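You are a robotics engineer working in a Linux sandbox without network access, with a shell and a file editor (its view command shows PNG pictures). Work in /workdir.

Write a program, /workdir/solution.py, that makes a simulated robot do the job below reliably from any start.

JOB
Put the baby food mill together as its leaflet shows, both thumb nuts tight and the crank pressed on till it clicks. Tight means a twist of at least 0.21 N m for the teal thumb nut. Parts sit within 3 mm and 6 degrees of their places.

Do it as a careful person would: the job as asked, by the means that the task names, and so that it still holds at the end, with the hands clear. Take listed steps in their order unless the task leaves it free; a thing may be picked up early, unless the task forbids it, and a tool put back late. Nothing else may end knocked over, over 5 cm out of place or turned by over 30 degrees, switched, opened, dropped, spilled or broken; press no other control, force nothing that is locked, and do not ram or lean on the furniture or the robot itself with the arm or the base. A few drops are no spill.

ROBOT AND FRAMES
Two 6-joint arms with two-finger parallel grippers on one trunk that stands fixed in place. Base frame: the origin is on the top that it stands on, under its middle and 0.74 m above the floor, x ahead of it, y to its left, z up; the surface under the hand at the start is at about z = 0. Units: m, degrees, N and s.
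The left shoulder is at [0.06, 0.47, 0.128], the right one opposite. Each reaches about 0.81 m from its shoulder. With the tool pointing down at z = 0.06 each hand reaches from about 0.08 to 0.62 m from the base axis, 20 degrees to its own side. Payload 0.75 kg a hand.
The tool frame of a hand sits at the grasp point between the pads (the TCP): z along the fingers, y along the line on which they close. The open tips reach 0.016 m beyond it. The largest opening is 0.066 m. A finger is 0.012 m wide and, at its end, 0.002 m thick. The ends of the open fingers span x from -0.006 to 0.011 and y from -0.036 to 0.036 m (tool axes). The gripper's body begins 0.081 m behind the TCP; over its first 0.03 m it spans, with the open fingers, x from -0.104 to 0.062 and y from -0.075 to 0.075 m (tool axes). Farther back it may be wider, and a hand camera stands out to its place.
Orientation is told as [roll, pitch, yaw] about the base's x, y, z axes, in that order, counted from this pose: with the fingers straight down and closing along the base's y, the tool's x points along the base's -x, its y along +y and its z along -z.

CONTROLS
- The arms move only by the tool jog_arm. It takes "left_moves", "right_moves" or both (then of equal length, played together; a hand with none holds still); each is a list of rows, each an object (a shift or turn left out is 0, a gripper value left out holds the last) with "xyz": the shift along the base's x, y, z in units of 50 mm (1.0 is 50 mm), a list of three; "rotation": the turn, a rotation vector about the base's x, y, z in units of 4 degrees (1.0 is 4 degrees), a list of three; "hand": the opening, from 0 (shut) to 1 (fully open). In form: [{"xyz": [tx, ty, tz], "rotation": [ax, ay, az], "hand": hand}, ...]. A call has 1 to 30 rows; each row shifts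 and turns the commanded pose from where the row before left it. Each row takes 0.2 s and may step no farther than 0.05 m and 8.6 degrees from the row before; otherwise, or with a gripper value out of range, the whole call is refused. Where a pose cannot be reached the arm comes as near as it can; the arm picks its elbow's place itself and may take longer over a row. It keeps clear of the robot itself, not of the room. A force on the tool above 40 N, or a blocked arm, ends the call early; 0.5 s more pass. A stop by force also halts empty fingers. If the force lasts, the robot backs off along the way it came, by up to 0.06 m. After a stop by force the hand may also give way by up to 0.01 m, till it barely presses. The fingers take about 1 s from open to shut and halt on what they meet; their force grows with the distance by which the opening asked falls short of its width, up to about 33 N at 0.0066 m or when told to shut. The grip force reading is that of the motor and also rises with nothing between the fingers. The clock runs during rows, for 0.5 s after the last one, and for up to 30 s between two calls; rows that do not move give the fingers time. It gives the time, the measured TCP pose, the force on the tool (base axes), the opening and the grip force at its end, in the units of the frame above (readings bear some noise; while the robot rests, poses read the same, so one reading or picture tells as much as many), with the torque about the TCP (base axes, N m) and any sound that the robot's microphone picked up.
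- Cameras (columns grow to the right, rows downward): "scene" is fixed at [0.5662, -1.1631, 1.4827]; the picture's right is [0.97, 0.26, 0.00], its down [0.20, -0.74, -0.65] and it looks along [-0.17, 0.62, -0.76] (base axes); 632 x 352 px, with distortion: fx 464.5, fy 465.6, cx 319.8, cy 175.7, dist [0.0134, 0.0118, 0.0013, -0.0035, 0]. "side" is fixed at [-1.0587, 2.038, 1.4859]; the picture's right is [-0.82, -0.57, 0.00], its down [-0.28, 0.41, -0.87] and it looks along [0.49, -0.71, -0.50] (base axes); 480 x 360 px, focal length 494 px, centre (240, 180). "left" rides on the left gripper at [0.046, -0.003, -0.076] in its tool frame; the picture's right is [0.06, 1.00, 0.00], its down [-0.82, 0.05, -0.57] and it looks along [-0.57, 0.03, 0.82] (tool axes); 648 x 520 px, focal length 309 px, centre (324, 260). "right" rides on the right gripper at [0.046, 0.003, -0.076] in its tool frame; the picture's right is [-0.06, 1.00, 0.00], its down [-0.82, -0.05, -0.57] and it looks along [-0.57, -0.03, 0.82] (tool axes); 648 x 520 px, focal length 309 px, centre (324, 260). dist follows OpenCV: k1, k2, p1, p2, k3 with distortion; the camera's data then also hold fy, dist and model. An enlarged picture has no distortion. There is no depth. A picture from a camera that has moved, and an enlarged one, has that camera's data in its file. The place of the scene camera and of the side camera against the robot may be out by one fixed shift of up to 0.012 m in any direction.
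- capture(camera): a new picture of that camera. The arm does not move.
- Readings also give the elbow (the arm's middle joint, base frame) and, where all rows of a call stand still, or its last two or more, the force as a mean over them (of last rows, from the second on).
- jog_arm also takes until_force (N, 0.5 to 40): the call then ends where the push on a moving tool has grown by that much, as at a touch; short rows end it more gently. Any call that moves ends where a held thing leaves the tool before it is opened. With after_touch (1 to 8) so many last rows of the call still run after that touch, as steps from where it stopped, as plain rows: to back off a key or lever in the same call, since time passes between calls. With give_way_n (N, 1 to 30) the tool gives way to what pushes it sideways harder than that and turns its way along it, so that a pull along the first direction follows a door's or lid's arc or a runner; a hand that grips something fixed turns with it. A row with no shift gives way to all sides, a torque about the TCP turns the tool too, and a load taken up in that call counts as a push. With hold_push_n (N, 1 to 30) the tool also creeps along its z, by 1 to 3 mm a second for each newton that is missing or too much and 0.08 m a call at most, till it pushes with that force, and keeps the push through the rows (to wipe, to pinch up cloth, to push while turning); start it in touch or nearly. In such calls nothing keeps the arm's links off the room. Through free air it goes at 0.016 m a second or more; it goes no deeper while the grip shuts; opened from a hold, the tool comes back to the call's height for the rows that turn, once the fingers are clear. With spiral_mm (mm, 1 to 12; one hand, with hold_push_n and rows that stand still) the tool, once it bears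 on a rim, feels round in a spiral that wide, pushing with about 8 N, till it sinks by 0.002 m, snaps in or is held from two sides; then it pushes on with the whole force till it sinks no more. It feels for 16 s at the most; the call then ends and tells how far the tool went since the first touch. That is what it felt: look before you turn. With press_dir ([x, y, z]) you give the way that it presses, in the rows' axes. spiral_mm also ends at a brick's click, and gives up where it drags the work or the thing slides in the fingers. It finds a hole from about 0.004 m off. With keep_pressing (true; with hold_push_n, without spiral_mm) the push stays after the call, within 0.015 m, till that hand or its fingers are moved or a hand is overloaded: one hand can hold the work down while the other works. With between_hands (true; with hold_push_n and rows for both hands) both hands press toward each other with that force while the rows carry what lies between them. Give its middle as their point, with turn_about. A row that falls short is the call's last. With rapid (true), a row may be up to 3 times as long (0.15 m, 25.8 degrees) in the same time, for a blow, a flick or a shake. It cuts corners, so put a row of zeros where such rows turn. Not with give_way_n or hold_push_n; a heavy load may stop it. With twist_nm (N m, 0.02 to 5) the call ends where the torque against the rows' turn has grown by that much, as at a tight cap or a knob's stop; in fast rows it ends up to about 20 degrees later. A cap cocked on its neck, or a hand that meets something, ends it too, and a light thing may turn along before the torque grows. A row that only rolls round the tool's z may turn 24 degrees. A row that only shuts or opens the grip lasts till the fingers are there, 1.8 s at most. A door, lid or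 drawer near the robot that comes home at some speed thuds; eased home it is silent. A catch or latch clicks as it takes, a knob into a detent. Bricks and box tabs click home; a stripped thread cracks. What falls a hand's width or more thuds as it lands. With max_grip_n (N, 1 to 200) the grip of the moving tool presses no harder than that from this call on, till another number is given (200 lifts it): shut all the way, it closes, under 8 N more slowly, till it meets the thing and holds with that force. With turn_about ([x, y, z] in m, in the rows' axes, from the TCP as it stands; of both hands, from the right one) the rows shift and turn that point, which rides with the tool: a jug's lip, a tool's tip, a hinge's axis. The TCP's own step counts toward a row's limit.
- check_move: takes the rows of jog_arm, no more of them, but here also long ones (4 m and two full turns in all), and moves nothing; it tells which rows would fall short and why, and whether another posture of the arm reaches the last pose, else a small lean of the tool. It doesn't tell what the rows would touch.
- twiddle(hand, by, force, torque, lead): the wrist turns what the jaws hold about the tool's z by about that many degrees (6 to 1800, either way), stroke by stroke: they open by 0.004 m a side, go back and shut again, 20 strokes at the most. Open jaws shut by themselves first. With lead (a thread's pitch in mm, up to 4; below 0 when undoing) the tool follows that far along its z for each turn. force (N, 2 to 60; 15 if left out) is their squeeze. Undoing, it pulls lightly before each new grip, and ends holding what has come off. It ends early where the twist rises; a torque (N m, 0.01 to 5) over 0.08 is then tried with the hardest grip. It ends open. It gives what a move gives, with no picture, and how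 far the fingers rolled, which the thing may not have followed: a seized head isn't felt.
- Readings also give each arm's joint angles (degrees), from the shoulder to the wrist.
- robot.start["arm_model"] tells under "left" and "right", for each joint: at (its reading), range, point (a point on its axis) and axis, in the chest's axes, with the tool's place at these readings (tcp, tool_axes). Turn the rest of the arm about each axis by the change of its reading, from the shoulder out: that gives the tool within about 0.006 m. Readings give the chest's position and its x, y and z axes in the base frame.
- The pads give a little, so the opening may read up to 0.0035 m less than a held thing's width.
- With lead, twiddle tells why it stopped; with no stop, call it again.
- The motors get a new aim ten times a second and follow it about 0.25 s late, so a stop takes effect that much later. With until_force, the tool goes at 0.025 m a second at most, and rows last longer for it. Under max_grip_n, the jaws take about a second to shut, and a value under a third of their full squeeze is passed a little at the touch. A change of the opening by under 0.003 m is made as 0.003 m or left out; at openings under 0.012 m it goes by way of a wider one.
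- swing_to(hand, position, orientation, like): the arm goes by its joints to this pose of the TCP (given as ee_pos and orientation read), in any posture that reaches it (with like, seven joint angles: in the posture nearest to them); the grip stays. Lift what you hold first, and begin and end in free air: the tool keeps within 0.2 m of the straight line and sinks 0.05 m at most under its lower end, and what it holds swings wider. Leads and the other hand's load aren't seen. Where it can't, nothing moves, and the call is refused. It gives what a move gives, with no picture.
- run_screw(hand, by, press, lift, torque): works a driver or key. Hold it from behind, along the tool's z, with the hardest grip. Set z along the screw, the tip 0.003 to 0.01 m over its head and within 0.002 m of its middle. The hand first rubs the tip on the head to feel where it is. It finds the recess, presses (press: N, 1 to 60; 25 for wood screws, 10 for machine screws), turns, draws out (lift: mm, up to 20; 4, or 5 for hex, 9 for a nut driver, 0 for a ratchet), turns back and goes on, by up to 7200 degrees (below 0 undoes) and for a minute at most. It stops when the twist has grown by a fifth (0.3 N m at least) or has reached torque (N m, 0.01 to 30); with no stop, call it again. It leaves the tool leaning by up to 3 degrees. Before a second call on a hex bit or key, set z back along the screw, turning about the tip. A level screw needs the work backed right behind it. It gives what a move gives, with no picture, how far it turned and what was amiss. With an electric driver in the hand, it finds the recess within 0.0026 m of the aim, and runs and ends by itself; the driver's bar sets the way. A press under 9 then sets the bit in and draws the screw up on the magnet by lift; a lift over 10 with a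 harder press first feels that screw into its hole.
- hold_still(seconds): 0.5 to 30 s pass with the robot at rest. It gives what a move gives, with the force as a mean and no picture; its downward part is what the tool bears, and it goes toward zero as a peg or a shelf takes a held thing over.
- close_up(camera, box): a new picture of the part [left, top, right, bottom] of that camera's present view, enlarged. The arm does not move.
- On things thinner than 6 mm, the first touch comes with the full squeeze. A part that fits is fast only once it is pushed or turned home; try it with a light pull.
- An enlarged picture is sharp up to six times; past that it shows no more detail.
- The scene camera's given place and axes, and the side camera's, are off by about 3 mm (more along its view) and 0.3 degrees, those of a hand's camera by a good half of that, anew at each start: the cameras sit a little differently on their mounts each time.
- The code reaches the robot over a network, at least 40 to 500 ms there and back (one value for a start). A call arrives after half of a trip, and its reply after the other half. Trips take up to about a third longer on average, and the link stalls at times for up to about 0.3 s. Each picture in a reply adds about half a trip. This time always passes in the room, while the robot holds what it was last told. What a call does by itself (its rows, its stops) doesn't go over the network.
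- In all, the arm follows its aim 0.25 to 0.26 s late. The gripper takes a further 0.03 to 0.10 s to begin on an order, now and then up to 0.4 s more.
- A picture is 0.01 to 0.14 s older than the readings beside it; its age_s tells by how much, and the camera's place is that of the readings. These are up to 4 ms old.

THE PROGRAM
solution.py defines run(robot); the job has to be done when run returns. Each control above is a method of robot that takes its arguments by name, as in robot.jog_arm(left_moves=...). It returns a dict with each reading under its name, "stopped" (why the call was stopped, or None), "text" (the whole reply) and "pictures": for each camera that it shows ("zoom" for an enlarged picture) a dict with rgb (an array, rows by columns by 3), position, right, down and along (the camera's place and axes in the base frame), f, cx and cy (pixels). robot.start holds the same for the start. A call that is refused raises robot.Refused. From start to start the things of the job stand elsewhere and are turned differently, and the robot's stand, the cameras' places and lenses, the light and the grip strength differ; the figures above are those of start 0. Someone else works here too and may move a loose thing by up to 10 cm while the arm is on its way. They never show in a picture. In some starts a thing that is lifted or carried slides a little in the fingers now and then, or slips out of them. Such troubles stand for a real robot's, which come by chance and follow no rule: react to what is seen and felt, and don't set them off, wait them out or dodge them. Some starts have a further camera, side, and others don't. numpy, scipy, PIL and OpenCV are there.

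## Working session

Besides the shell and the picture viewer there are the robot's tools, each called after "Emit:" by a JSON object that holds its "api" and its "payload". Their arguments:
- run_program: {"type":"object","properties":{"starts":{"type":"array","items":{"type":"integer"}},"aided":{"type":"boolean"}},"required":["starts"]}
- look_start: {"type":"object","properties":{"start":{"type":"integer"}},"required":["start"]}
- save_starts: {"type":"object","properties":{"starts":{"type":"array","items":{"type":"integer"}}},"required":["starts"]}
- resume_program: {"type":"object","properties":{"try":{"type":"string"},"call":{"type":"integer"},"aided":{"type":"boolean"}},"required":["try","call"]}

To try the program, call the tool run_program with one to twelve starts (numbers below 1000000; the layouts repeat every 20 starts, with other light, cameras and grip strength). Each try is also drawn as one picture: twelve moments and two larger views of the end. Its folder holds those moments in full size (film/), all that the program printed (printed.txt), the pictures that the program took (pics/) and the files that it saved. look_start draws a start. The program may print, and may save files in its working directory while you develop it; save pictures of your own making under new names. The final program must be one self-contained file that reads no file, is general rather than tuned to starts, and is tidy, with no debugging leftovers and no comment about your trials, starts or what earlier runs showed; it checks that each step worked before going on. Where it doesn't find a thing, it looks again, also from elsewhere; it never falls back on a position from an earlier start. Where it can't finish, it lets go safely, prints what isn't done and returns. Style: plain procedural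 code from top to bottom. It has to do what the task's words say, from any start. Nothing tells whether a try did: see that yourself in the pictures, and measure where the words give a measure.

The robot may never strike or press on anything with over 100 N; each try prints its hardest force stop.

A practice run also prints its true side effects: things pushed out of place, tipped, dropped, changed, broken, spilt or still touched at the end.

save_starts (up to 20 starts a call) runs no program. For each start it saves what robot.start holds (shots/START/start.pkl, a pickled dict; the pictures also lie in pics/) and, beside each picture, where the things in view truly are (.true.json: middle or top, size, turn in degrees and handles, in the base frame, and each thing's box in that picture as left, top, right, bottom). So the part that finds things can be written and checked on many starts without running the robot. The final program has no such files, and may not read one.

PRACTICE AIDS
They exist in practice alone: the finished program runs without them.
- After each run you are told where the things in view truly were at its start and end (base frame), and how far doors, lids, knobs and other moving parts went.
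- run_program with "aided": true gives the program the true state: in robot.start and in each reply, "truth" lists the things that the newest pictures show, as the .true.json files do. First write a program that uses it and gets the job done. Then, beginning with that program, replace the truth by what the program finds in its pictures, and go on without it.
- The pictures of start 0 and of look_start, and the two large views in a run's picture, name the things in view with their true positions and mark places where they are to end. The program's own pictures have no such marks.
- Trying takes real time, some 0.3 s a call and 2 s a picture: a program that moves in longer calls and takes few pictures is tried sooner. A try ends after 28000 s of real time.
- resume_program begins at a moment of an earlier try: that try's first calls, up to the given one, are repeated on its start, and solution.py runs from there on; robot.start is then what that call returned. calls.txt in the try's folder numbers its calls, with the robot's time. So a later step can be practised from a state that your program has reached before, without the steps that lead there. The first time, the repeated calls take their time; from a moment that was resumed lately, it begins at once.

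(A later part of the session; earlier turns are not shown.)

```bash
cd /workdir; cat src/d_arm.py src/e_room.py
```

```text
# ---------------------------------------------------------------- the arms

HANDS = ('left', 'right')
SIDE = {'left': 1, 'right': -1}
OTHER = {'left': 'right', 'right': 'left'}
JOINTS = [0, 1, 3, 4, 5, 6]
OPEN = 66
state = {}
arms = {}


class Trouble(Exception):
    """A step did not go as it should."""


def call(control, **arguments):
    reply = getattr(state['robot'], control)(**arguments)
    if 'left_ee_pos' in reply:
        state['reply'] = reply
    state['heard'] += str(reply.get('heard', ''))
    return reply


def set_up(robot):
    state.update(robot=robot, reply=robot.start, heard='', watching=False)
    chest = frame(robot.start['chest position'], np.array(robot.start['chest axes']).T)
    for hand in HANDS:
        model = robot.start['arm_model'][hand]
        u, _, vt = np.linalg.svd(np.array(model['tool_axes']).T)
        arms[hand] = dict(at=np.radians(model['at'])[JOINTS], limits=np.radians(model['range'])[JOINTS],
                          axes=unit(np.array(model['axis'])[JOINTS]) @ chest[:3, :3].T,
                          points=apply(chest, model['point'])[JOINTS], tool=chest @ frame(model['tcp'], u @ vt),
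                          offsets=np.zeros(6), footing=np.eye(4), base=np.eye(4), mount=np.eye(4), fingers=np.zeros(6),
                          trim=np.zeros(6), gains=np.ones(3), held=None)
        view = view_of(robot.start['pictures'][hand])
        arms[hand].update(lens=inv(read_pose(hand)) @ view['camera'], size=view['size'], f=view['f'], command=joints(hand))


def chain(hand, q):
    """The tool's pose for these joint angles, its Jacobian and the joints' places."""
    arm, T, axes, points = arms[hand], np.eye(4), [], []
    for axis, point, change in zip(arm['axes'], arm['points'], q - arm['at']):
        axes.append(T[:3, :3] @ axis)
        points.append(T[:3, :3] @ point + T[:3, 3])
        R = cv2.Rodrigues(axis * change)[0]
        T = T @ frame(point - R @ point, R)
    T, axes, points = T @ arm['tool'], np.array(axes), np.array(points)
    return T, np.r_[np.cross(axes, T[:3, 3] - points).T, axes.T], points


def read_pose(hand):
    axes = Rotation.from_euler('xyz', state['reply'][hand + '_orientation'], degrees=True).as_matrix()
    return frame(state['reply'][hand + '_ee_pos'], axes) @ DOWN


def joints(hand, read=None):
    """The joint angles, made finer with a reading of the tool's pose."""
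    q = np.radians(state['reply'][hand + '_joint angles'])[JOINTS]
    T, J, _ = chain(hand, q)
    return q + np.linalg.solve(J.T @ J + 1e-5 * np.eye(6), J.T @ gap(T, read_pose(hand) if read is None else read))


def tool(hand, q=None):
    """Where the tool truly is, by the calibration."""
    q = joints(hand) if q is None else q
    return arms[hand]['base'] @ chain(hand, q + arms[hand]['offsets'])[0]


def opening(hand):
    return int(round(state['reply'][hand + '_grip_width'] / MM))


def posture(hand, pose, near=None, margin=6):
    """Joint readings that put the tool at this pose, or None where the arm cannot get there with ease."""
    arm = arms[hand]
    goal = inv(arm['base']) @ pose
    if near is None:
        q = np.radians([0.0, 10, 80, 0, 80, 0])
        T, J, points = chain(hand, q)
        wrist = goal[:3, 3] - goal[:3, 2] * np.linalg.norm(T[:3, 3] - points[4]) - points[1]
        if np.linalg.norm(wrist) > np.linalg.norm(points[2] - points[1]) + np.linalg.norm(points[4] - points[2]):
            return None
        q[0] = (np.arctan2(wrist[1], wrist[0]) - np.arctan2(*(points[4] - points[1])[1::-1])) * J[5, 0]
        T, J, _ = chain(hand, q)
        twist = Rotation.from_matrix(goal[:3, :3] @ T[:3, :3].T).as_quat()
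        q[5] = 2 * np.arctan2(twist[:3] @ J[3:, 5], twist[3])
    else:
        q = near + arm['offsets']
    for _ in range(20):
        T, J, _ = chain(hand, q)
        miss = gap(T, goal)
        if np.abs(miss).max() < 2e-5:
            break
        step = np.linalg.solve(J.T @ J + 1e-5 * np.eye(6), J.T @ miss)
        q = q + step * min(1, 0.6 / np.abs(step).max())
    else:
        return None
    q = (q - arm['offsets'] + np.pi) % (2 * np.pi) - np.pi
    inside = np.all((q > arm['limits'][:, 0] + np.radians(margin)) & (q < arm['limits'][:, 1] - np.radians(margin)))
    elbow, roll, pitch = np.degrees(q[2:5])
    return q if inside and 18 + margin < elbow < 158 - margin and abs(roll) < 110 - margin and pitch > 12 + margin else None


def lag(hand, q, direction):
    """How far the command has to lead each joint: by its sag and, in the direction of travel, by its friction."""
    T, J, points = chain(hand, q)
    centres = np.array([points[1] + points[2], points[2] + points[4], points[4] + T[:3, 3]]) / 2
    load = np.array([sum(J[3:, j] @ np.cross(centre - points[j], UP * weight)
                         for last, centre, weight in zip((1, 2, 4), centres, (7.8, 7.5, 7.5)) if j <= last) for j in range(6)])
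    friction = np.array([0.12, 0.06, 0.05, 0.13, 0.13, 0.08]) + 0.1 * np.abs(load)
    return np.radians(np.array([0, 0.14, 0.13, 0.5, 0.3, 0]) * load + direction * friction) + arms[hand]['trim']


def send(hand, path, **options):
    """Command these joint angles one after the other, as rows of the tool. Tells whether all were carried out."""
    arm, rows, ends = arms[hand], [], [arms[hand]['command']]
    for q in path:
        start = ends[-1]
        step = gap(chain(hand, start)[0], chain(hand, q)[0])
        count = int(max(np.linalg.norm(step[:3]) / 0.047, np.degrees(np.linalg.norm(step[3:])) / 8.2)) + 1
        for k in range(1, count + 1):
            ends.append(start + (q - start) * k / count)
            step = gap(chain(hand, ends[-2])[0], chain(hand, ends[-1])[0])
            rows.append({'xyz': (step[:3] / 0.05).tolist(), 'rotation': (np.degrees(step[3:]) / 4).tolist()})
    for first in range(0, len(rows), 30):
        reply = call('jog_arm', **{hand + '_moves': rows[first:first + 30]}, **options)
        arm['command'] = ends[min(first + 30, len(rows))]
        if reply['stopped'] or 'out of reach' in reply['text']:
            arm['command'] = joints(hand) + lag(hand, joints(hand), 0)
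            return False
    return True


def spaced(hand, start, end, speed):
    """Joint angles from start to end, a row's step apart, easing in and out."""
    poses = [chain(hand, start + (end - start) * s)[0] for s in np.linspace(0, 1, 5)]
    steps = np.array([gap(a, b) for a, b in zip(poses, poses[1:])]) * 4
    count = int(np.ceil(max(np.linalg.norm(steps[:, :3], axis=1).max() / (0.2 * speed),
                            np.degrees(np.linalg.norm(steps[:, 3:], axis=1).max()) / 7)))
    pace = np.ones(max(count, 1)) if count < 4 else np.r_[0.35, 0.7, np.ones(count - 2), 0.7, 0.35]
    return [start + (end - start) * s for s in np.cumsum(pace) / pace.sum()]


def drive(hand, path, learn=0.3):
    """Follow the joint angles, taking up the joints' play on the way and letting it go at the end."""
    before = [joints(hand)] * 3 + path
    aims = [q + lag(hand, q, np.clip((q - past) / np.radians(0.06), -1, 1)) for q, past in zip(path, before)]
    done = send(hand, aims + [aims[-1], path[-1] + lag(hand, path[-1], 0)])
    if done:
        arms[hand]['trim'] = np.clip(arms[hand]['trim'] + learn * (path[-1] - joints(hand)), -0.012, 0.012)
    return done


def glide(hand, pose, speed=0.06, learn=0.3, within=(9, 9)):
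    """Move the tool in a straight line, and nudge it until it is within so many millimetres of the pose, sideways and in height.

    Gives what is left of the way: a shift and a rotation vector."""
    start, path = tool(hand), [joints(hand)]
    step = gap(start, pose)
    count = int(max(np.linalg.norm(step[:3]) / (0.2 * speed), np.degrees(np.linalg.norm(step[3:])) / 5)) + 1
    for k in range(1, count + 1):
        path.append(posture(hand, nudged(start, step * k / count), path[-1], 0))
        if path[-1] is None:
            raise Trouble(f'the {hand} arm is at the end of its reach')
    drive(hand, path[1:], learn)
    for _ in range(3):
        miss = gap(tool(hand), pose)[:3]
        off = np.array([np.hypot(*miss[:2]), abs(miss[2])]) / MM
        if np.any(off > within) and off.max() < 8:
            J = chain(hand, joints(hand))[1][:3]
            ease = J * (0.3, 1, 0.05, 1, 1, 0)
            send(hand, [arms[hand]['command'] + ease.T @ np.linalg.solve(J @ ease.T, np.clip(miss, -3 * MM, 3 * MM) * (off > within)[[0, 0, 1]])])
    return gap(tool(hand), pose)


def pointing(position, yaw=0, pitch=0, roll=0):
    return frame(position) @ turn('z', yaw) @ turn('y', pitch) @ turn('x', roll) @ DOWN


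def grip(hand, width, force=200):
    call('jog_arm', **{hand + '_moves': [{'hand': min(width / OPEN, 1)}]}, max_grip_n=force)


# ---------------------------------------------------------------- keeping clear

# The stand's pose and the parts on it, the kinds still wanted, the things that lie about and where the last part was seen.
world = dict(stand=None, fitted=[], wanted=[], loose=[], trays=[], last=np.zeros(3))


def mill(pose=None):
    """The stand and what has been put on it, as kinds and poses."""
    pose = world['stand'] if pose is None else pose
    return [] if pose is None else [(kind, pose @ seat) for kind, seat in [('stand', np.eye(4))] + world['fitted']]


def bodies(things):
    return [(MESHES[kind], pose) for kind, pose in things]


def lying(but=None):
    return [(thing['kind'], thing['pose']) for thing in world['loose'] if thing is not but]


def carried(hands=HANDS):
    return [(arms[hand]['held']['kind'], tool(hand) @ arms[hand]['held']['grip']) for hand in hands if arms[hand]['held']]


@lru_cache(None)
def trunk():
    """Points on the robot's mast and on the feet of its arms."""
    drums = [(np.zeros(3), 45, 600)] + [(arms[hand]['points'][0] * (1, 1, 0), r, h) for hand in HANDS for r, h in ((110, 20), (65, 170))]
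    return np.vstack([at + cloud_of(solid(lathe('other', [(0, 0), (r, 0), (r, h), (0, h)], sides=16)), 12 * MM) for at, r, h in drums])


def scenery(but=None):
    """Points on all that stands still."""
    return np.vstack([trunk()] + [apply(pose, cloud(kind)) for kind, pose in mill() + lying(but) + world['trays']])


def obstacles(hand):
    """Points on all that this hand has to keep clear of."""
    other = OTHER[hand]
    places = chain(other, joints(other))[2]
    forearm = np.linspace(places[2], places[4], 20)[:, None] + 0.04 * np.r_[np.eye(3), -np.eye(3)]
    return np.vstack([scenery(), apply(tool(other), hand_cloud()), forearm.reshape(-1, 3)]
                     + [apply(pose, cloud(kind)) for kind, pose in carried([other])])


def floor(points):
    """The height of the table or tray under each point."""
    height = np.zeros(len(points))
    for _, pose in world['trays']:
        height[np.all(np.abs(apply(inv(pose), points)[:, :2]) < (0.130, 0.115), 1)] = TRAY_FLOOR
    return height


def room_ahead(points):
    """How far the points stay short of the leaflet and the pillar, which stand behind the work."""
    if world['stand'] is None:
        return 0.46 - points[:, 0]
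    x, y, z = (points - world['stand'][:3, 3]).T
    leaflet = np.max([0.18 + 0.7 * z - x, -0.11 - y, y - 0.36], 0)
    return np.minimum(leaflet, np.max([0.23 - x, -0.31 - y, y + 0.1], 0))


def clearance(pose, width, points, load=()):
    """The room round a hand at this pose, and round the shells of its load; 30 mm at the most."""
    local = apply(inv(pose), points)
    local = local[np.linalg.norm(local + (0, 0, 0.05), axis=1) < 0.23]
    least = 0.03
    for corners, planes, margin in hand_model(width)['shells'] + list(load):
        near = local[np.all((local > corners.min(0) - 0.035) & (local < corners.max(0) + 0.035), 1)]
        placed = apply(pose, corners)
        least = min(least, (near @ planes[:, :3].T + planes[:, 3]).max(1).min(initial=1) - margin,
                    np.min(placed[:, 2] - floor(placed) + MM) * 2 - margin, room_ahead(placed).min() - margin)
    return least


def lifted(hand, q, height):
    """Joint angles for the tool higher up, drawn in towards the shoulder as far as the reach demands."""
    pose = tool(hand, q)
    inward = unit((arms[hand]['points'][1] - pose[:3, 3]) * (1, 1, 0))
    for pull in (0, 0.03, 0.07, 0.12):
        higher = posture(hand, frame(UP * height + inward * pull) @ pose, q, 2)
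        if higher is not None:
            return higher
    return q


def travel(hand, goal):
    """Take the arm to these joint angles, over whatever is in the way."""
    arms[hand]['base'] = arms[hand]['footing']
    start, points, held = joints(hand), obstacles(hand), arms[hand]['held']
    load = [shell_of(apply(held['grip'], MESHES[held['kind']]['points']), 0)] if held else []

    def room(q):
        return clearance(tool(hand, q), opening(hand), points, load)

    first, last = room(start), room(goal)
    best = (-1, None)
    for up, down in sorted(product((0, 0.04, 0.09, 0.15, 0.22), repeat=2), key=sum):
        stops = [start] + [lifted(hand, q, height) for q, height in ((start, up), (goal, down)) if height] + [goal]
        path = [q for a, b in zip(stops, stops[1:]) for q in spaced(hand, a, b, 0.16)]
        spare = 1
        for q in (q for a, b in zip([start] + path, path) for q in ((a + b) / 2, b)):
            away = [np.linalg.norm(gap(tool(hand, q), tool(hand, end)) * (1, 1, 0.3, 0.1, 0.1, 0.1)) for end in (start, goal)]
            spare = min(spare, room(q) - min(0.02, first + 0.3 * away[0] - 2 * MM, last + 0.3 * away[1] - 2 * MM))
            if spare < best[0]:
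                break
        if spare > best[0]:
            best = (spare, path)
        if spare >= 0:
            break
    if best[0] < -0.012:
        raise Trouble(f'the {hand} hand finds no free way')
    if not drive(hand, best[1], learn=0):
        raise Trouble(f'the {hand} hand was stopped on its way')


def park(hand):
    pose = pointing((0.24, 0.36 * SIDE[hand], 0.26), -30 * SIDE[hand])
    if np.linalg.norm(gap(tool(hand), pose)[:3]) > 0.02:
        travel(hand, posture(hand, pose))


def wake(hand):
    """Rise a little by an absolute order, after which the arm's command is known exactly."""
    q = lifted(hand, joints(hand), 0.03)
    pose = chain(hand, q)[0] @ DOWN
    try:
        call('swing_to', hand=hand, position=pose[:3, 3].tolist(),
             orientation=Rotation.from_matrix(pose[:3, :3]).as_euler('xyz', degrees=True).tolist())
        arms[hand]['command'] = q
    except state['robot'].Refused:
        arms[hand]['command'] = joints(hand) + lag(hand, joints(hand), 0)
        drive(hand, spaced(hand, joints(hand), q, 0.06))


# ---------------------------------------------------------------- looking

def lens(hand):
    """The camera's pose in the tool frame."""
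    return arms[hand]['mount'] @ arms[hand]['lens']


def look(hand, point=None, span=None):
    """A view from this hand: all of it, or enlarged to a span round a point."""
    size, f = arms[hand]['size'], arms[hand]['f']
    local = None if point is None else apply(inv(tool(hand) @ lens(hand)), point)
    share = 1 if point is None else max(span / max(local[2], 0.01) * f / size[1], 1 / 6)
    if share > 0.8:
        picture = call('capture', camera=hand)['pictures'][hand]
    else:
        half = size * share / 2
        spot = np.clip(size / 2 + f * local[:2] / local[2], half, size - half)
        picture = call('close_up', camera=hand, box=np.r_[spot - half, spot + half].round().astype(int).tolist())['pictures']['zoom']
    view = view_of(picture, arms[hand]['gains'])
    q = joints(hand, view['camera'] @ inv(arms[hand]['lens']))
    view.update(hand=hand, q=q, tool=tool(hand, q), camera=tool(hand, q) @ lens(hand))
    view['hands'] = [(hand_model(opening(hand))['fingers'], view['tool']),
                     (hand_model(opening(OTHER[hand]))['whole'], tool(OTHER[hand]))]
    return view


def vantages(hand, point, distance, ways, more=np.zeros((0, 3))):
    """Joint angles from which the camera has the point in the free part of its picture.

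    Each way is an elevation, a bearing away from the arm's own and a spin about the line of sight, in degrees."""
    points = np.vstack([obstacles(hand), more])
    bearing = np.degrees(np.arctan2(*(point - arms[hand]['points'][0])[1::-1]))
    for elevation, swing, spin in ways:
        sight = frame(point) @ turn('z', bearing + swing) @ turn('y', elevation - 90) @ DOWN @ frame((0, 0, -distance))
        pose = sight @ turn('z', spin) @ turn('y', 14) @ frame(-lens(hand)[:3, 3])
        q = posture(hand, pose)
        if q is not None and clearance(pose, opening(hand), points) > 0.02:
            yield q


def face(hand, point, distance, elevations=(80, 68, 56, 45), swings=(0, 30, -30, 60, -60), spin=0):
    """Bring the camera to look at the point. Tells whether it could."""
    ways = [(elevation, swing, spin) for elevation in elevations for swing in swings]
    for q in vantages(hand, np.asarray(point, float), distance, ways):
        travel(hand, q)
        return True
    return False


def on_plane(view, spots, height):
    through = rays(view, spots) @ view['camera'][:3, :3].T
    return view['camera'][:3, 3] + through * (height - view['camera'][2, 3]) / np.minimum(through[:, 2:], -1e-3)


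def on_table(point):
    """Whether a part could lie here: not on the robot, not on the leaflet and not beyond the hands' reach."""
    behind = world['stand'] is not None and room_ahead(np.array([point * (1, 1, 0)]))[0] < 0
    on_robot = np.hypot(*point[:2]) < 0.06 or any(np.hypot(*(point - arms[hand]['points'][0])[:2]) < 0.105 for hand in HANDS)
    return -0.1 < point[0] < 0.62 and abs(point[1]) < 0.58 and not behind and not on_robot


def patches(view, kind, known):
    """Where patches of the kind's colour lie that the known things do not explain, the largest first."""
    wanted = view['maps'][COLOURS.index(KINDS[kind][0])] > 0.5
    wanted &= cv2.dilate(silhouette(view, bodies(known), KINDS[kind][0]) | silhouette(view, view['hands']), np.ones((9, 9))) == 0
    _, labels, stats, spots = cv2.connectedComponentsWithStats(cv2.morphologyEx(wanted.astype(np.uint8), cv2.MORPH_CLOSE, np.ones((5, 5))))
    found = []
    for area, spot in sorted(zip(stats[1:, 4], spots[1:].tolist()), reverse=True):
        point = on_plane(view, spot, 0.015)[0]
        area *= (apply(inv(view['camera']), point)[2] / view['f']) ** 2
        if on_table(point) and 0.012 < area / extent(kind) ** 2 < 1.2:
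            found.append(point)
    return found


def recognise(view, kind, point, known, doubt=(3, 6)):
    """The pose in which a part of this kind best explains the picture near the point, with a score up to one.

    doubt is that about its height (mm) and its lean (degrees)."""
    colour, is_round, downs = KINDS[kind]
    mesh, others = MESHES[kind], view['hands'] + bodies(known)
    shrink = int(np.clip(extent(kind) / 40 * view['f'] / np.linalg.norm(view['camera'][:3, 3] - point), 1, 8))
    size = tuple(view['size'] // shrink)
    seen = cv2.resize(view['maps'][COLOURS.index(colour), :size[1] * shrink, :size[0] * shrink], size, interpolation=cv2.INTER_AREA)
    free = 1.0 - (silhouette(view, view['hands'], None, shrink) | silhouette(view, bodies(known), colour, shrink))
    votes = np.pad(((2 * seen - 1) * free).astype(np.float32), 12)
    guesses = []
    for number, down in enumerate(downs):
        for yaw in range(0, 1 if is_round and not down[0] else 360, 18):
            pose = frame((*point[:2], 2 * MM)) @ turn('z', yaw) @ resting(kind, down)
            mask = silhouette(view, [(mesh, pose)], colour, shrink)
            x, y, w, h = cv2.boundingRect(mask)
            if w:
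                fits = cv2.matchTemplate(votes[y:y + h + 24, x:x + w + 24], mask[y:y + h, x:x + w].astype(np.float32), cv2.TM_CCORR)
                _, score, _, shift = cv2.minMaxLoc(fits)
                spot = pixels(view, middle(kind, pose))
                a, b = on_plane(view, [spot, spot + shrink * (np.array(shift) - 12)], middle(kind, pose)[2])
                guesses.append((score, number, frame(b - a) @ pose))
    guesses.sort(key=lambda guess: -guess[0])
    tried, best = [], (0.0, None)
    for score, number, pose in guesses:
        if tried.count(number) < 2 and score > 0.4 * guesses[0][0]:
            tried.append(number)
            move, share, _ = fit([view], [(mesh, pose)], others, frame(middle(kind, pose)), (8, 8, doubt[0], doubt[1], doubt[1], 15),
                                 max(4, extent(kind) / MM / 18), 400)
            score = share * overlap(view, kind, move @ pose, others) * (0.88 if number else 1)
            best = max(best, (score, move @ pose), key=lambda pair: pair[0])
    return best


def overlap(view, kind, pose, others):
    """How much of a part's own colour shows where it should, and no more of it just round about; from zero to one."""
    colour = COLOURS.index(KINDS[kind][0])
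    flat = pixels(view, apply(pose, MESHES[kind]['points']))
    low, high = flat.min(0) - 0.12 * np.ptp(flat, axis=0), flat.max(0) + 0.12 * np.ptp(flat, axis=0)
    spots = np.stack(np.meshgrid(*np.linspace(np.maximum(low, 0), np.minimum(high, view['size'] - 1), 44).T), -1).reshape(-1, 2)
    spots = spots[np.all((spots >= 0) & (spots <= view['size'] - 1), 1)]
    _, colours, _, owner = cast(view, [(MESHES[kind], pose)] + others, spots)
    seen = view['maps'][colour][tuple(spots.round().astype(int).T[::-1])]
    own = (owner == 0) & (colours == colour)
    return float(seen[own].sum() / max(own.sum() + seen[owner < 0].sum(), 8))
```

```bash
cd /workdir; cat src/f_survey.py src/g_plan.py src/h_pick.py
```

```text
# ---------------------------------------------------------------- calibration

TABLE = np.array([0.89, 1.0, 0.85])


def balance(hand, view):
    """Set the camera's white balance by the pale green of the table."""
    spots = np.mgrid[:view['size'][0]:4, :view['size'][1]:4].reshape(2, -1).T
    colours = view['raw'][spots[:, 1], spots[:, 0]]
    near = np.linalg.norm(on_plane(view, spots, 0) - (0.25, 0, 0), axis=1) < 0.24
    colours = colours[near & (colours.max(1) < 0.95) & (colours.max(1) > 0.25) & (colours.min(1) > 0.65 * colours.max(1))]
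    if len(colours) > 200:
        greenness = colours[:, 1] / (colours[:, 0] + colours[:, 2])
        table = np.median(colours[greenness > np.percentile(greenness, 60)], 0)
        arms[hand]['gains'] = np.clip(TABLE * table[1] / table, 0.85, 1.15)


def find_stand(hand, swing):
    """The first sight of the stand, with a camera whose place is only roughly known."""
    for x, y in ((0.28, 0.04), (0.28, 0.2), (0.28, -0.12), (0.16, 0.04), (0.38, 0.04)):
        if face(hand, (x, y, 0.03), 0.4, (66, 56, 46), (swing, 0)):
            view = look(hand)
            for point in patches(view, 'stand', [])[:2]:
                score, pose = recognise(view, 'stand', point, [], (20, 6))
                if score > 0.3:
                    return view, pose if pose[1, 0] < 0 else pose @ turn('z', 180)
    raise Trouble('the stand is not to be seen')


def adjust(sightings):
    """Find the joint offsets, the arms' footings and the stand's place that best agree with all sights of the stand."""
    doubt = np.r_[np.radians([2.5] * 6), [3 * MM] * 3, np.radians([0.3] * 3), [0.5 * MM] * 3, np.radians([0.2] * 3)]
    first = world['stand']

    def misses(x):
        world['stand'] = frame((*(first[:2, 3] + x[36:38] * 0.1), 0)) @ turn('z', np.degrees(np.arctan2(first[1, 0], first[0, 0]) + x[38]))
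        for hand, values in zip(HANDS, x[:36].reshape(2, 18) * doubt):
            arms[hand].update(offsets=values[:6], footing=motion(values[6:12]), base=motion(values[6:12]),
                              mount=motion(values[12:] + arms[hand]['fingers']))
        return np.concatenate([x] + [weight @ step_of(inv(world['stand']) @ tool(hand, q) @ lens(hand) @ seen)
                                     for hand, q, seen, weight in sightings])

    misses(least_squares(misses, np.zeros(39), max_nfev=8).x)


def calibrate(hand, earlier):
    """Let the hand look at the stand from several sides, and at its own fingertips. Gives all sightings so far."""
    shifts = []
    for swing in (0, 25, -25):
        sightings = []
        for way in (None, (75, 0, 0), (60, 0, 0), (60, 35, 50), (65, -30, -55), (44, -30, 0), (44, 35, -15)):
            if way is None:
                view, pose = find_stand(hand, swing)
                balance(hand, view)
            elif face(hand, middle('stand', world['stand']) - 0.02 * UP, 0.31, (way[0], way[0] - 12, way[0] - 22), (way[1], way[1] / 2, 0), way[2]):
                view, pose = look(hand), world['stand']
            else:
                continue
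            move = fit([view], [(hand_model(OPEN)['blades'], view['tool'])], [], view['tool'], (3, 3, 3, 0.1, 0.1, 0.1), 6)[0]
            shifts.append(step_of(inv(view['tool']) @ inv(move) @ view['tool'] @ arms[hand]['mount']))
            arms[hand]['fingers'] = np.r_[np.median(shifts, 0)[:3], 0, 0, 0]
            if way:
                pose = fit([view], bodies(mill(pose)), view['hands'], pose, (4, 4, 4, 1, 1, 1), 8)[0] @ pose
            move, share, doubt = fit([view], bodies(mill(pose)), view['hands'], pose, (20, 20, 20, 5, 5, 5), 2)
            if share > 0.5 and (way is None or np.linalg.norm(gap(world['stand'], move @ pose) * (1, 1, 1, 0.2, 0.2, 0.2)) < 0.012):
                doubt += np.diag(np.r_[[0.3 * MM] * 3, np.radians([0.1] * 3)] ** 2)
                sightings.append((hand, view['q'], inv(view['camera']) @ move @ pose, np.linalg.cholesky(np.linalg.inv(doubt)).T))
                world['stand'] = world['stand'] if earlier or way else pose
                adjust(earlier + sightings)
            elif way is None:
                break
        if len(sightings) > 3:
            return earlier + sightings
    raise Trouble(f'the {hand} camera does not see the stand well enough')


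# ---------------------------------------------------------------- finding the parts

def sweep(hand, places):
    """Views from above of these places on the table."""
    for x, y in places:
        ahead = -np.degrees(np.arctan2(y - arms[hand]['points'][0, 1], x - arms[hand]['points'][0, 0]))
        if face(hand, (x, y, 0), 0.36, (82, 72, 62, 50), (ahead, ahead / 2, 0)):
            yield look(hand)


def find_tray(hand, views):
    """Note where the tray on this hand's side lies, since its rim is in the fingers' way."""
    cell = 2 * MM
    grid = np.stack(np.meshgrid(np.arange(0.05, 0.6, cell), np.arange(0, 0.55, cell) * SIDE[hand], 6 * MM, indexing='ij'), -1)[:, :, 0]
    votes = np.zeros(grid.shape[:2], np.float32)
    for view in views:
        image = (2 * view['maps'][COLOURS.index('tray')] - 1) * (1 - silhouette(view, view['hands'] + bodies(mill() + lying())))
        votes += cv2.remap(image, pixels(view, grid).astype(np.float32), None, cv2.INTER_LINEAR)
    best = (0.3, None)
    for yaw in range(-20, 21):
        offsets = apply(turn('z', -yaw), np.mgrid[-85:86, -85:86, :1].reshape(3, -1).T * (cell, cell * SIDE[hand], 0))
        inside = np.all(np.abs(offsets[:, :2]) < (0.130, 0.115), 1).reshape(171, 171)
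        _, score, _, (j, i) = cv2.minMaxLoc(cv2.filter2D(np.clip(votes, -1, 1), -1, np.float32(inside / inside.sum()), borderType=cv2.BORDER_CONSTANT))
        best = max(best, (score, frame(grid[i, j] * (1, 1, 0)) @ turn('z', yaw)), key=lambda pair: pair[0])
    if best[1] is not None:
        world['trays'].append((hand + ' tray', best[1]))


def in_plain_view(view, kind, pose):
    spots = pixels(view, apply(pose, cloud(kind)[::len(cloud(kind)) // 40]))
    spots = spots[np.all((spots > 0) & (spots < view['size']), 1)]
    depth = cast(view, view['hands'] + bodies(mill()), spots)[0]
    return np.sum(depth > apply(inv(view['camera']), pose[:3, 3])[2]) > 36


def take_stock(view):
    """Bring the list of loose parts up to date with what the view shows."""
    known = view['hands'] + bodies(mill())
    world['loose'] = [thing for thing in world['loose']
                      if not in_plain_view(view, thing['kind'], thing['pose']) or overlap(view, thing['kind'], thing['pose'], known) > 0.12]
    seen = []
    for kind in world['wanted']:
        for point in patches(view, kind, mill())[:6]:
            score, pose = recognise(view, kind, point, mill())
            if score > 0.25 and on_table(middle(kind, pose)):
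                seen.append(dict(kind=kind, pose=pose, score=score))
    for thing in seen:
        note(thing)


def note(thing):
    """Add a sighting to the loose parts, unless a better one lies in the same place."""
    centre = middle(thing['kind'], thing['pose'])
    rivals = [other for other in world['loose']
              if np.linalg.norm(middle(other['kind'], other['pose']) - centre) < 0.4 * min(extent(thing['kind']), extent(other['kind']))]
    if all(other['score'] < thing['score'] + 0.15 * (other['kind'] == thing['kind']) for other in rivals):
        world['loose'] = [other for other in world['loose'] if not any(other is rival for rival in rivals)] + [thing]


def survey(hand):
    """Look over this hand's side of the table."""
    views = []
    for view in sweep(hand, [(x, 0.28 * SIDE[hand]) for x in (0.13, 0.28, 0.43)]):
        take_stock(view)
        views.append(view)
    return views


# ---------------------------------------------------------------- choosing a grasp

ANY = tuple(range(0, 360, 15))
ACROSS = (0, 180)
TILTS = (0, 8, 16, 25, 35, 45, 55, 65, 80)

# Where the pads may take each kind: the point, the bearings about the part's axis, the width and the cost of this choice.
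GRASPS = dict(
    cup=[((0, 0, 34), ANY, 54, 0)],
    hopper=[((x, 0, 48), ACROSS, 21, 0) for x in (-POST, POST)],
    sieve=[((0, 0, 12), ANY, 14, 0)],
    paddle=[((0, 0, 45), ANY, 8, 0), ((0, 0, 57), ANY, 8, 0.3), ((0, 0, 34), ANY, 8, 0.3)],
    sleeve=[((0, 0, 15), ANY, 18, 0)],
    bridge=[((x, 0, 8), ACROSS, 16, abs(x) / 25) for x in (-24, 24, -45, 45)],
    nut=[((0, 0, 11), ANY, 29, 0)],
    crank=[((0, 0, 14), ACROSS, 25, 0), ((36, 0, 35), ANY, 16, 1)])
SQUEEZE = dict(cup=14)


def effort(hand, pose, width, points, *shifts):
    """How awkward it is for the hand to be at this pose and to go by each of the shifts; infinite if it cannot."""
    q = posture(hand, pose) if pose[2, 2] < -0.15 else None
    ways = [q] if q is None else [posture(hand, frame(shift) @ pose, q, 3) for shift in shifts]
    if any(way is None for way in ways):
        return np.inf
    room = clearance(pose, width, points) / MM
    elbow, roll, spin = np.degrees([min(way[2] for way in ways + [q]), q[3], q[5]])
    cost = (max(0, 7 - room) / 2.5) ** 2 + (max(0, 80 - elbow) / 20) ** 2 + (roll / 60) ** 2 + (spin / 150) ** 2
    return cost if room > 1 and elbow > 34 else np.inf


def near(points, pose):
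    return points[np.linalg.norm(points - pose[:3, 3], axis=1) < 0.3]


def best_goal(hand, grip_pose, width, goals, rise, points, memory):
    """Of the goals, each a cost and a pose for a part held thus, the easiest for the hand, with its whole cost."""
    best = (np.inf, None)
    for cost, goal in goals:
        if cost < best[0]:
            pose = goal @ inv(grip_pose)
            key = (hand, width, np.round(pose * 2000).astype(int).tobytes())
            if key not in memory:
                memory[key] = effort(hand, pose, width + 8, points, rise * UP)
            best = min(best, (cost + memory[key], goal), key=lambda pair: pair[0])
    return best


def choose(thing, goals, rise, tilts=TILTS):
    """The hand and the grasp that best take a part to one of the goals and from this height above it; or None."""
    kind, pose = thing['kind'], thing['pose']
    up = pose[2, :3]
    level = np.degrees(np.arctan2(up[1], up[0])) % 15 if np.hypot(up[0], up[1]) > 0.3 else 0
    options = []
    for (point, bearings, width, cost), tilt, (depth, shallow) in product(
            GRASPS[kind], {sign * tilt for tilt in tilts for sign in (1, -1)}, ((6, 0), (3.5, 0.8), (1.5, 2.5))):
        pad = frame(np.array([0.5 if kind == 'nut' else PAD, 0, TIP - depth]) * MM)
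        for bearing in bearings:
            grasp = frame(np.array(point) * MM) @ turn('z', bearing + level * (bearings is ANY)) @ turn('y', tilt) @ DOWN @ inv(pad)
            _, roll, slant = (pose @ grasp)[2, :3]
            if slant < -0.3 and abs(roll) < 0.3:
                options.append((cost + shallow + (tilt / 40) ** 2 + 2 * (1 + slant) + 12 * roll ** 2, width, grasp))
    options.sort(key=lambda option: option[0])
    here, there = near(scenery(), pose), near(scenery(thing), goals[0][1])
    best, memory = dict(cost=30), {}
    for (cost, width, grasp), hand in product(options, HANDS):
        at = pose @ grasp
        for spread, narrow in ((min(width + 20, OPEN), 0), (width + 9, 1)):
            if cost + narrow < best['cost']:
                taking = cost + narrow + effort(hand, at, spread, here, 0.03 * UP, -0.06 * at[:3, 2])
                if taking < best['cost']:
                    placing, goal = best_goal(hand, inv(grasp), width, goals, rise, there, memory)
                    if taking + placing < best['cost']:
                        best = dict(cost=taking + placing, hand=hand, grasp=grasp, width=width, spread=spread, goal=goal)
    return best if 'hand' in best else None


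def spun(kind, pose):
    """The goals that a pose stands for, as the part may be turned about the upright; the leaflet's way comes first."""
    spins = sorted(ACROSS if kind in ('hopper', 'bridge') else ANY, key=lambda spin: min(spin, 360 - spin))
    off = dict(paddle=lambda spin: min(spin % 180, -spin % 180), crank=lambda spin: min(spin, 360 - spin)).get(kind, lambda spin: 0)
    return [(np.sign(off(spin)) * 2 + off(spin) / 90, pose @ turn('z', spin)) for spin in spins]


def free_places(thing, attitude):
    """Goals on the bare table, within reach of both arms, where a part can be set down in this attitude."""
    points = scenery(thing)
    radius = np.linalg.norm(apply(attitude, MESHES[thing['kind']]['points'])[:, :2], axis=1).max()
    needed = np.where(points[:, 2] < 0.08, radius, 0.06)
    places = []
    for x, y in product(np.arange(0.1, 0.46, 0.015), np.arange(-0.2, 0.2, 0.015)):
        place = np.array([[x, y, 0]])
        room = min((np.hypot(*(points - place)[:, :2].T) - needed).min(), room_ahead(place)[0] - max(radius, 0.06))
        reach = max(np.hypot(*(place - arms[hand]['points'][0])[0, :2]) for hand in HANDS)
        if room > 0.004 and not floor(place)[0]:
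            places.append((max(0, 0.04 - room) / 0.02 + max(0, reach - 0.5) / 0.03, x, y))
    goals = [frame((x, y, 0)) @ turn('z', spin) @ attitude for _, x, y in sorted(places)[:1] for spin in ANY]
    shoulder = arms['left' if thing['kind'] == 'crank' else 'right']['points'][0]
    return sorted(((angle(goal[:3, 2], shoulder - goal[:3, 3]) / 10 * (abs(goal[2, 2]) < 0.8), goal) for goal in goals), key=lambda pair: pair[0])


# ---------------------------------------------------------------- taking and setting down

def forget(thing):
    world['loose'] = [other for other in world['loose'] if other is not thing]


def close_look(hand, kind, pose):
    return look(hand, middle(kind, pose), 1.3 * extent(kind) + 0.02)


def inspect(thing):
    """Look closely at a part that was seen before, and note just how it lies. Tells whether it is still there."""
    kind, point = thing['kind'], middle(thing['kind'], thing['pose'])
    for hand in sorted(HANDS, key=lambda hand: -point[1] * SIDE[hand]):
        park(OTHER[hand])
        for elevations, swings in (((62, 72, 52), (0, 30, -30, 60, -60)), ((50, 40, 75), (45, -45, 20, -20))):
            if face(hand, point, 0.15 + 0.6 * extent(kind), elevations, swings):
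                view = close_look(hand, kind, thing['pose'])
                score, pose = max([recognise(view, kind, at, mill()) for at in patches(view, kind, mill())[:1] + [point]],
                                  key=lambda pair: pair[0])
                if score > 0.5:
                    thing.update(pose=pose, score=score)
                    return True
                take_stock(look(hand))
                if not any(other is thing for other in world['loose']):
                    return False
    forget(thing)
    return False


def find(kind, towards):
    """A loose part of this kind, freshly seen; of several, the one nearest to a point."""
    places = [(hand, (x, y * SIDE[hand])) for y in (0.08, 0.28, 0.45) for x in (0.15, 0.3, 0.43) for hand in HANDS]
    for _ in range(40):
        things = [thing for thing in world['loose'] if thing['kind'] == kind]
        if things:
            thing = min(things, key=lambda thing: np.linalg.norm(thing['pose'][:3, 3] - towards) + max(0, 0.75 - thing['score']) * 3)
            if inspect(thing):
                return thing
        elif places:
            hand, place = min(places, key=lambda pair: np.linalg.norm(pair[1] - world['last'][:2]))
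            places.remove((hand, place))
            park(OTHER[hand])
            for view in sweep(hand, [place]):
                take_stock(view)
    raise Trouble(f'the {kind} is nowhere to be seen')


def sharpen(hand, thing):
    """Refine where a part lies, as the hand comes near it."""
    kind, pose = thing['kind'], thing['pose']
    view = close_look(hand, kind, pose)
    others = view['hands'] + bodies(mill() + lying(thing))
    move, share, _ = fit([view], bodies([(kind, pose)]), others, frame(middle(kind, pose)), (3, 3, 2, 1.5, 1.5, 3), 5)
    if share * overlap(view, kind, move @ pose, others) < 0.4:
        raise Trouble(f'the {kind} is not where it was')
    thing['pose'] = move @ pose


def holds(hand):
    held = arms[hand]['held']
    return held is not None and abs(opening(hand) - held['width']) < 5


def see_load(hand, views):
    """Measure how the part sits in the fingers. Gives its pose."""
    held = arms[hand]['held']
    if not holds(hand):
        raise Trouble(f"the {held['kind']} has left the fingers")
    kind, pose = held['kind'], tool(hand) @ held['grip']
    others = [(hand_model(opening(hand))['fingers'], tool(hand))] + bodies(mill())
    pads = tool(hand) @ frame((PAD * MM, 0, (TIP - 4) * MM))
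    lean = 2 if extent(kind) > 0.06 else 0.02
    move, share, _ = fit(views, bodies([(kind, pose)]), others, pads, (3, 1.5, 3, lean, lean, lean), 4)
    best = (share, move @ pose)
    for drop, swing in ((0, 0), (5, 0), (0, 6), (0, -6), (10, 0), (0, 14), (0, -14), (0, 25), (0, -25), (0, 40), (0, -40)):
        if best[0] > (0.5 if abs(swing) > 10 else 0.75):
            break
        guess = raised(pads @ turn('y', swing) @ inv(pads) @ pose, -drop * MM)
        move, share, _ = fit(views, bodies([(kind, guess)]), others, pads, (3, 1.5, 3, 2, 2, 2), 4)
        best = max(best, (share - 0.12, move @ guess), key=lambda pair: pair[0])
    state['share'] = best[0]
    if best[0] < 0.4:
        raise Trouble(f'the {kind} does not sit in the fingers as it should')
    held['grip'] = inv(tool(hand)) @ best[1]
    return best[1]


def pick(thing, plan):
    hand, grasp, kind = plan['hand'], plan['grasp'], thing['kind']
    park(OTHER[hand])
    grip(hand, plan['spread'])
    travel(hand, posture(hand, thing['pose'] @ grasp @ frame((0, 0, -0.06))))
    for back in (0.022, 0):
        sharpen(hand, thing)
        miss = glide(hand, thing['pose'] @ grasp @ frame((0, 0, -back)), learn=0.3 * (back > 0), within=(9, 9) if back else (0.9, 1.3))
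    if np.linalg.norm(miss[:3]) > 4 * MM:
        raise Trouble(f'the fingers do not get round the {kind}')
    arms[hand]['held'] = dict(kind=kind, width=plan['width'], grip=inv(tool(hand)) @ thing['pose'])
    world['last'] = thing['pose'][:3, 3]
    grip(hand, 0, SQUEEZE.get(kind, 200))
    if not holds(hand):
        raise Trouble(f'the fingers have missed the {kind}')
    forget(thing)
    glide(hand, raised(tool(hand), 0.03), learn=0)
    see_load(hand, [look(hand)])


def let_go(hand, width=0, back=0.03):
    """Open the fingers a little and draw them off what they held."""
    grip(hand, max(opening(hand) + 11, width))
    arms[hand]['held'] = None
    glide(hand, tool(hand) @ frame((0, 0, -back)))


def carry_to(hand, goals, height):
    """Bring the held part over the easiest of the goals. Gives that goal."""
    held = arms[hand]['held']
    goal = best_goal(hand, held['grip'], held['width'], goals, height, scenery(), {})[1]
    if goal is None:
        raise Trouble(f"the {held['kind']} is held so that it cannot be put in place")
    travel(hand, posture(hand, raised(goal, height) @ inv(held['grip'])))
    return goal


def set_down(hand, goals):
    held = arms[hand]['held']
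    goal = carry_to(hand, goals, 0.02)
    see_load(hand, [look(hand)])
    for height in (4 * MM, -1 * MM):
        glide(hand, raised(goal, height) @ inv(held['grip']), 0.04, 0.3 * (height > 0), (9, 2))
    world['loose'].append(dict(kind=held['kind'], pose=goal, score=0.9))
    let_go(hand)
```

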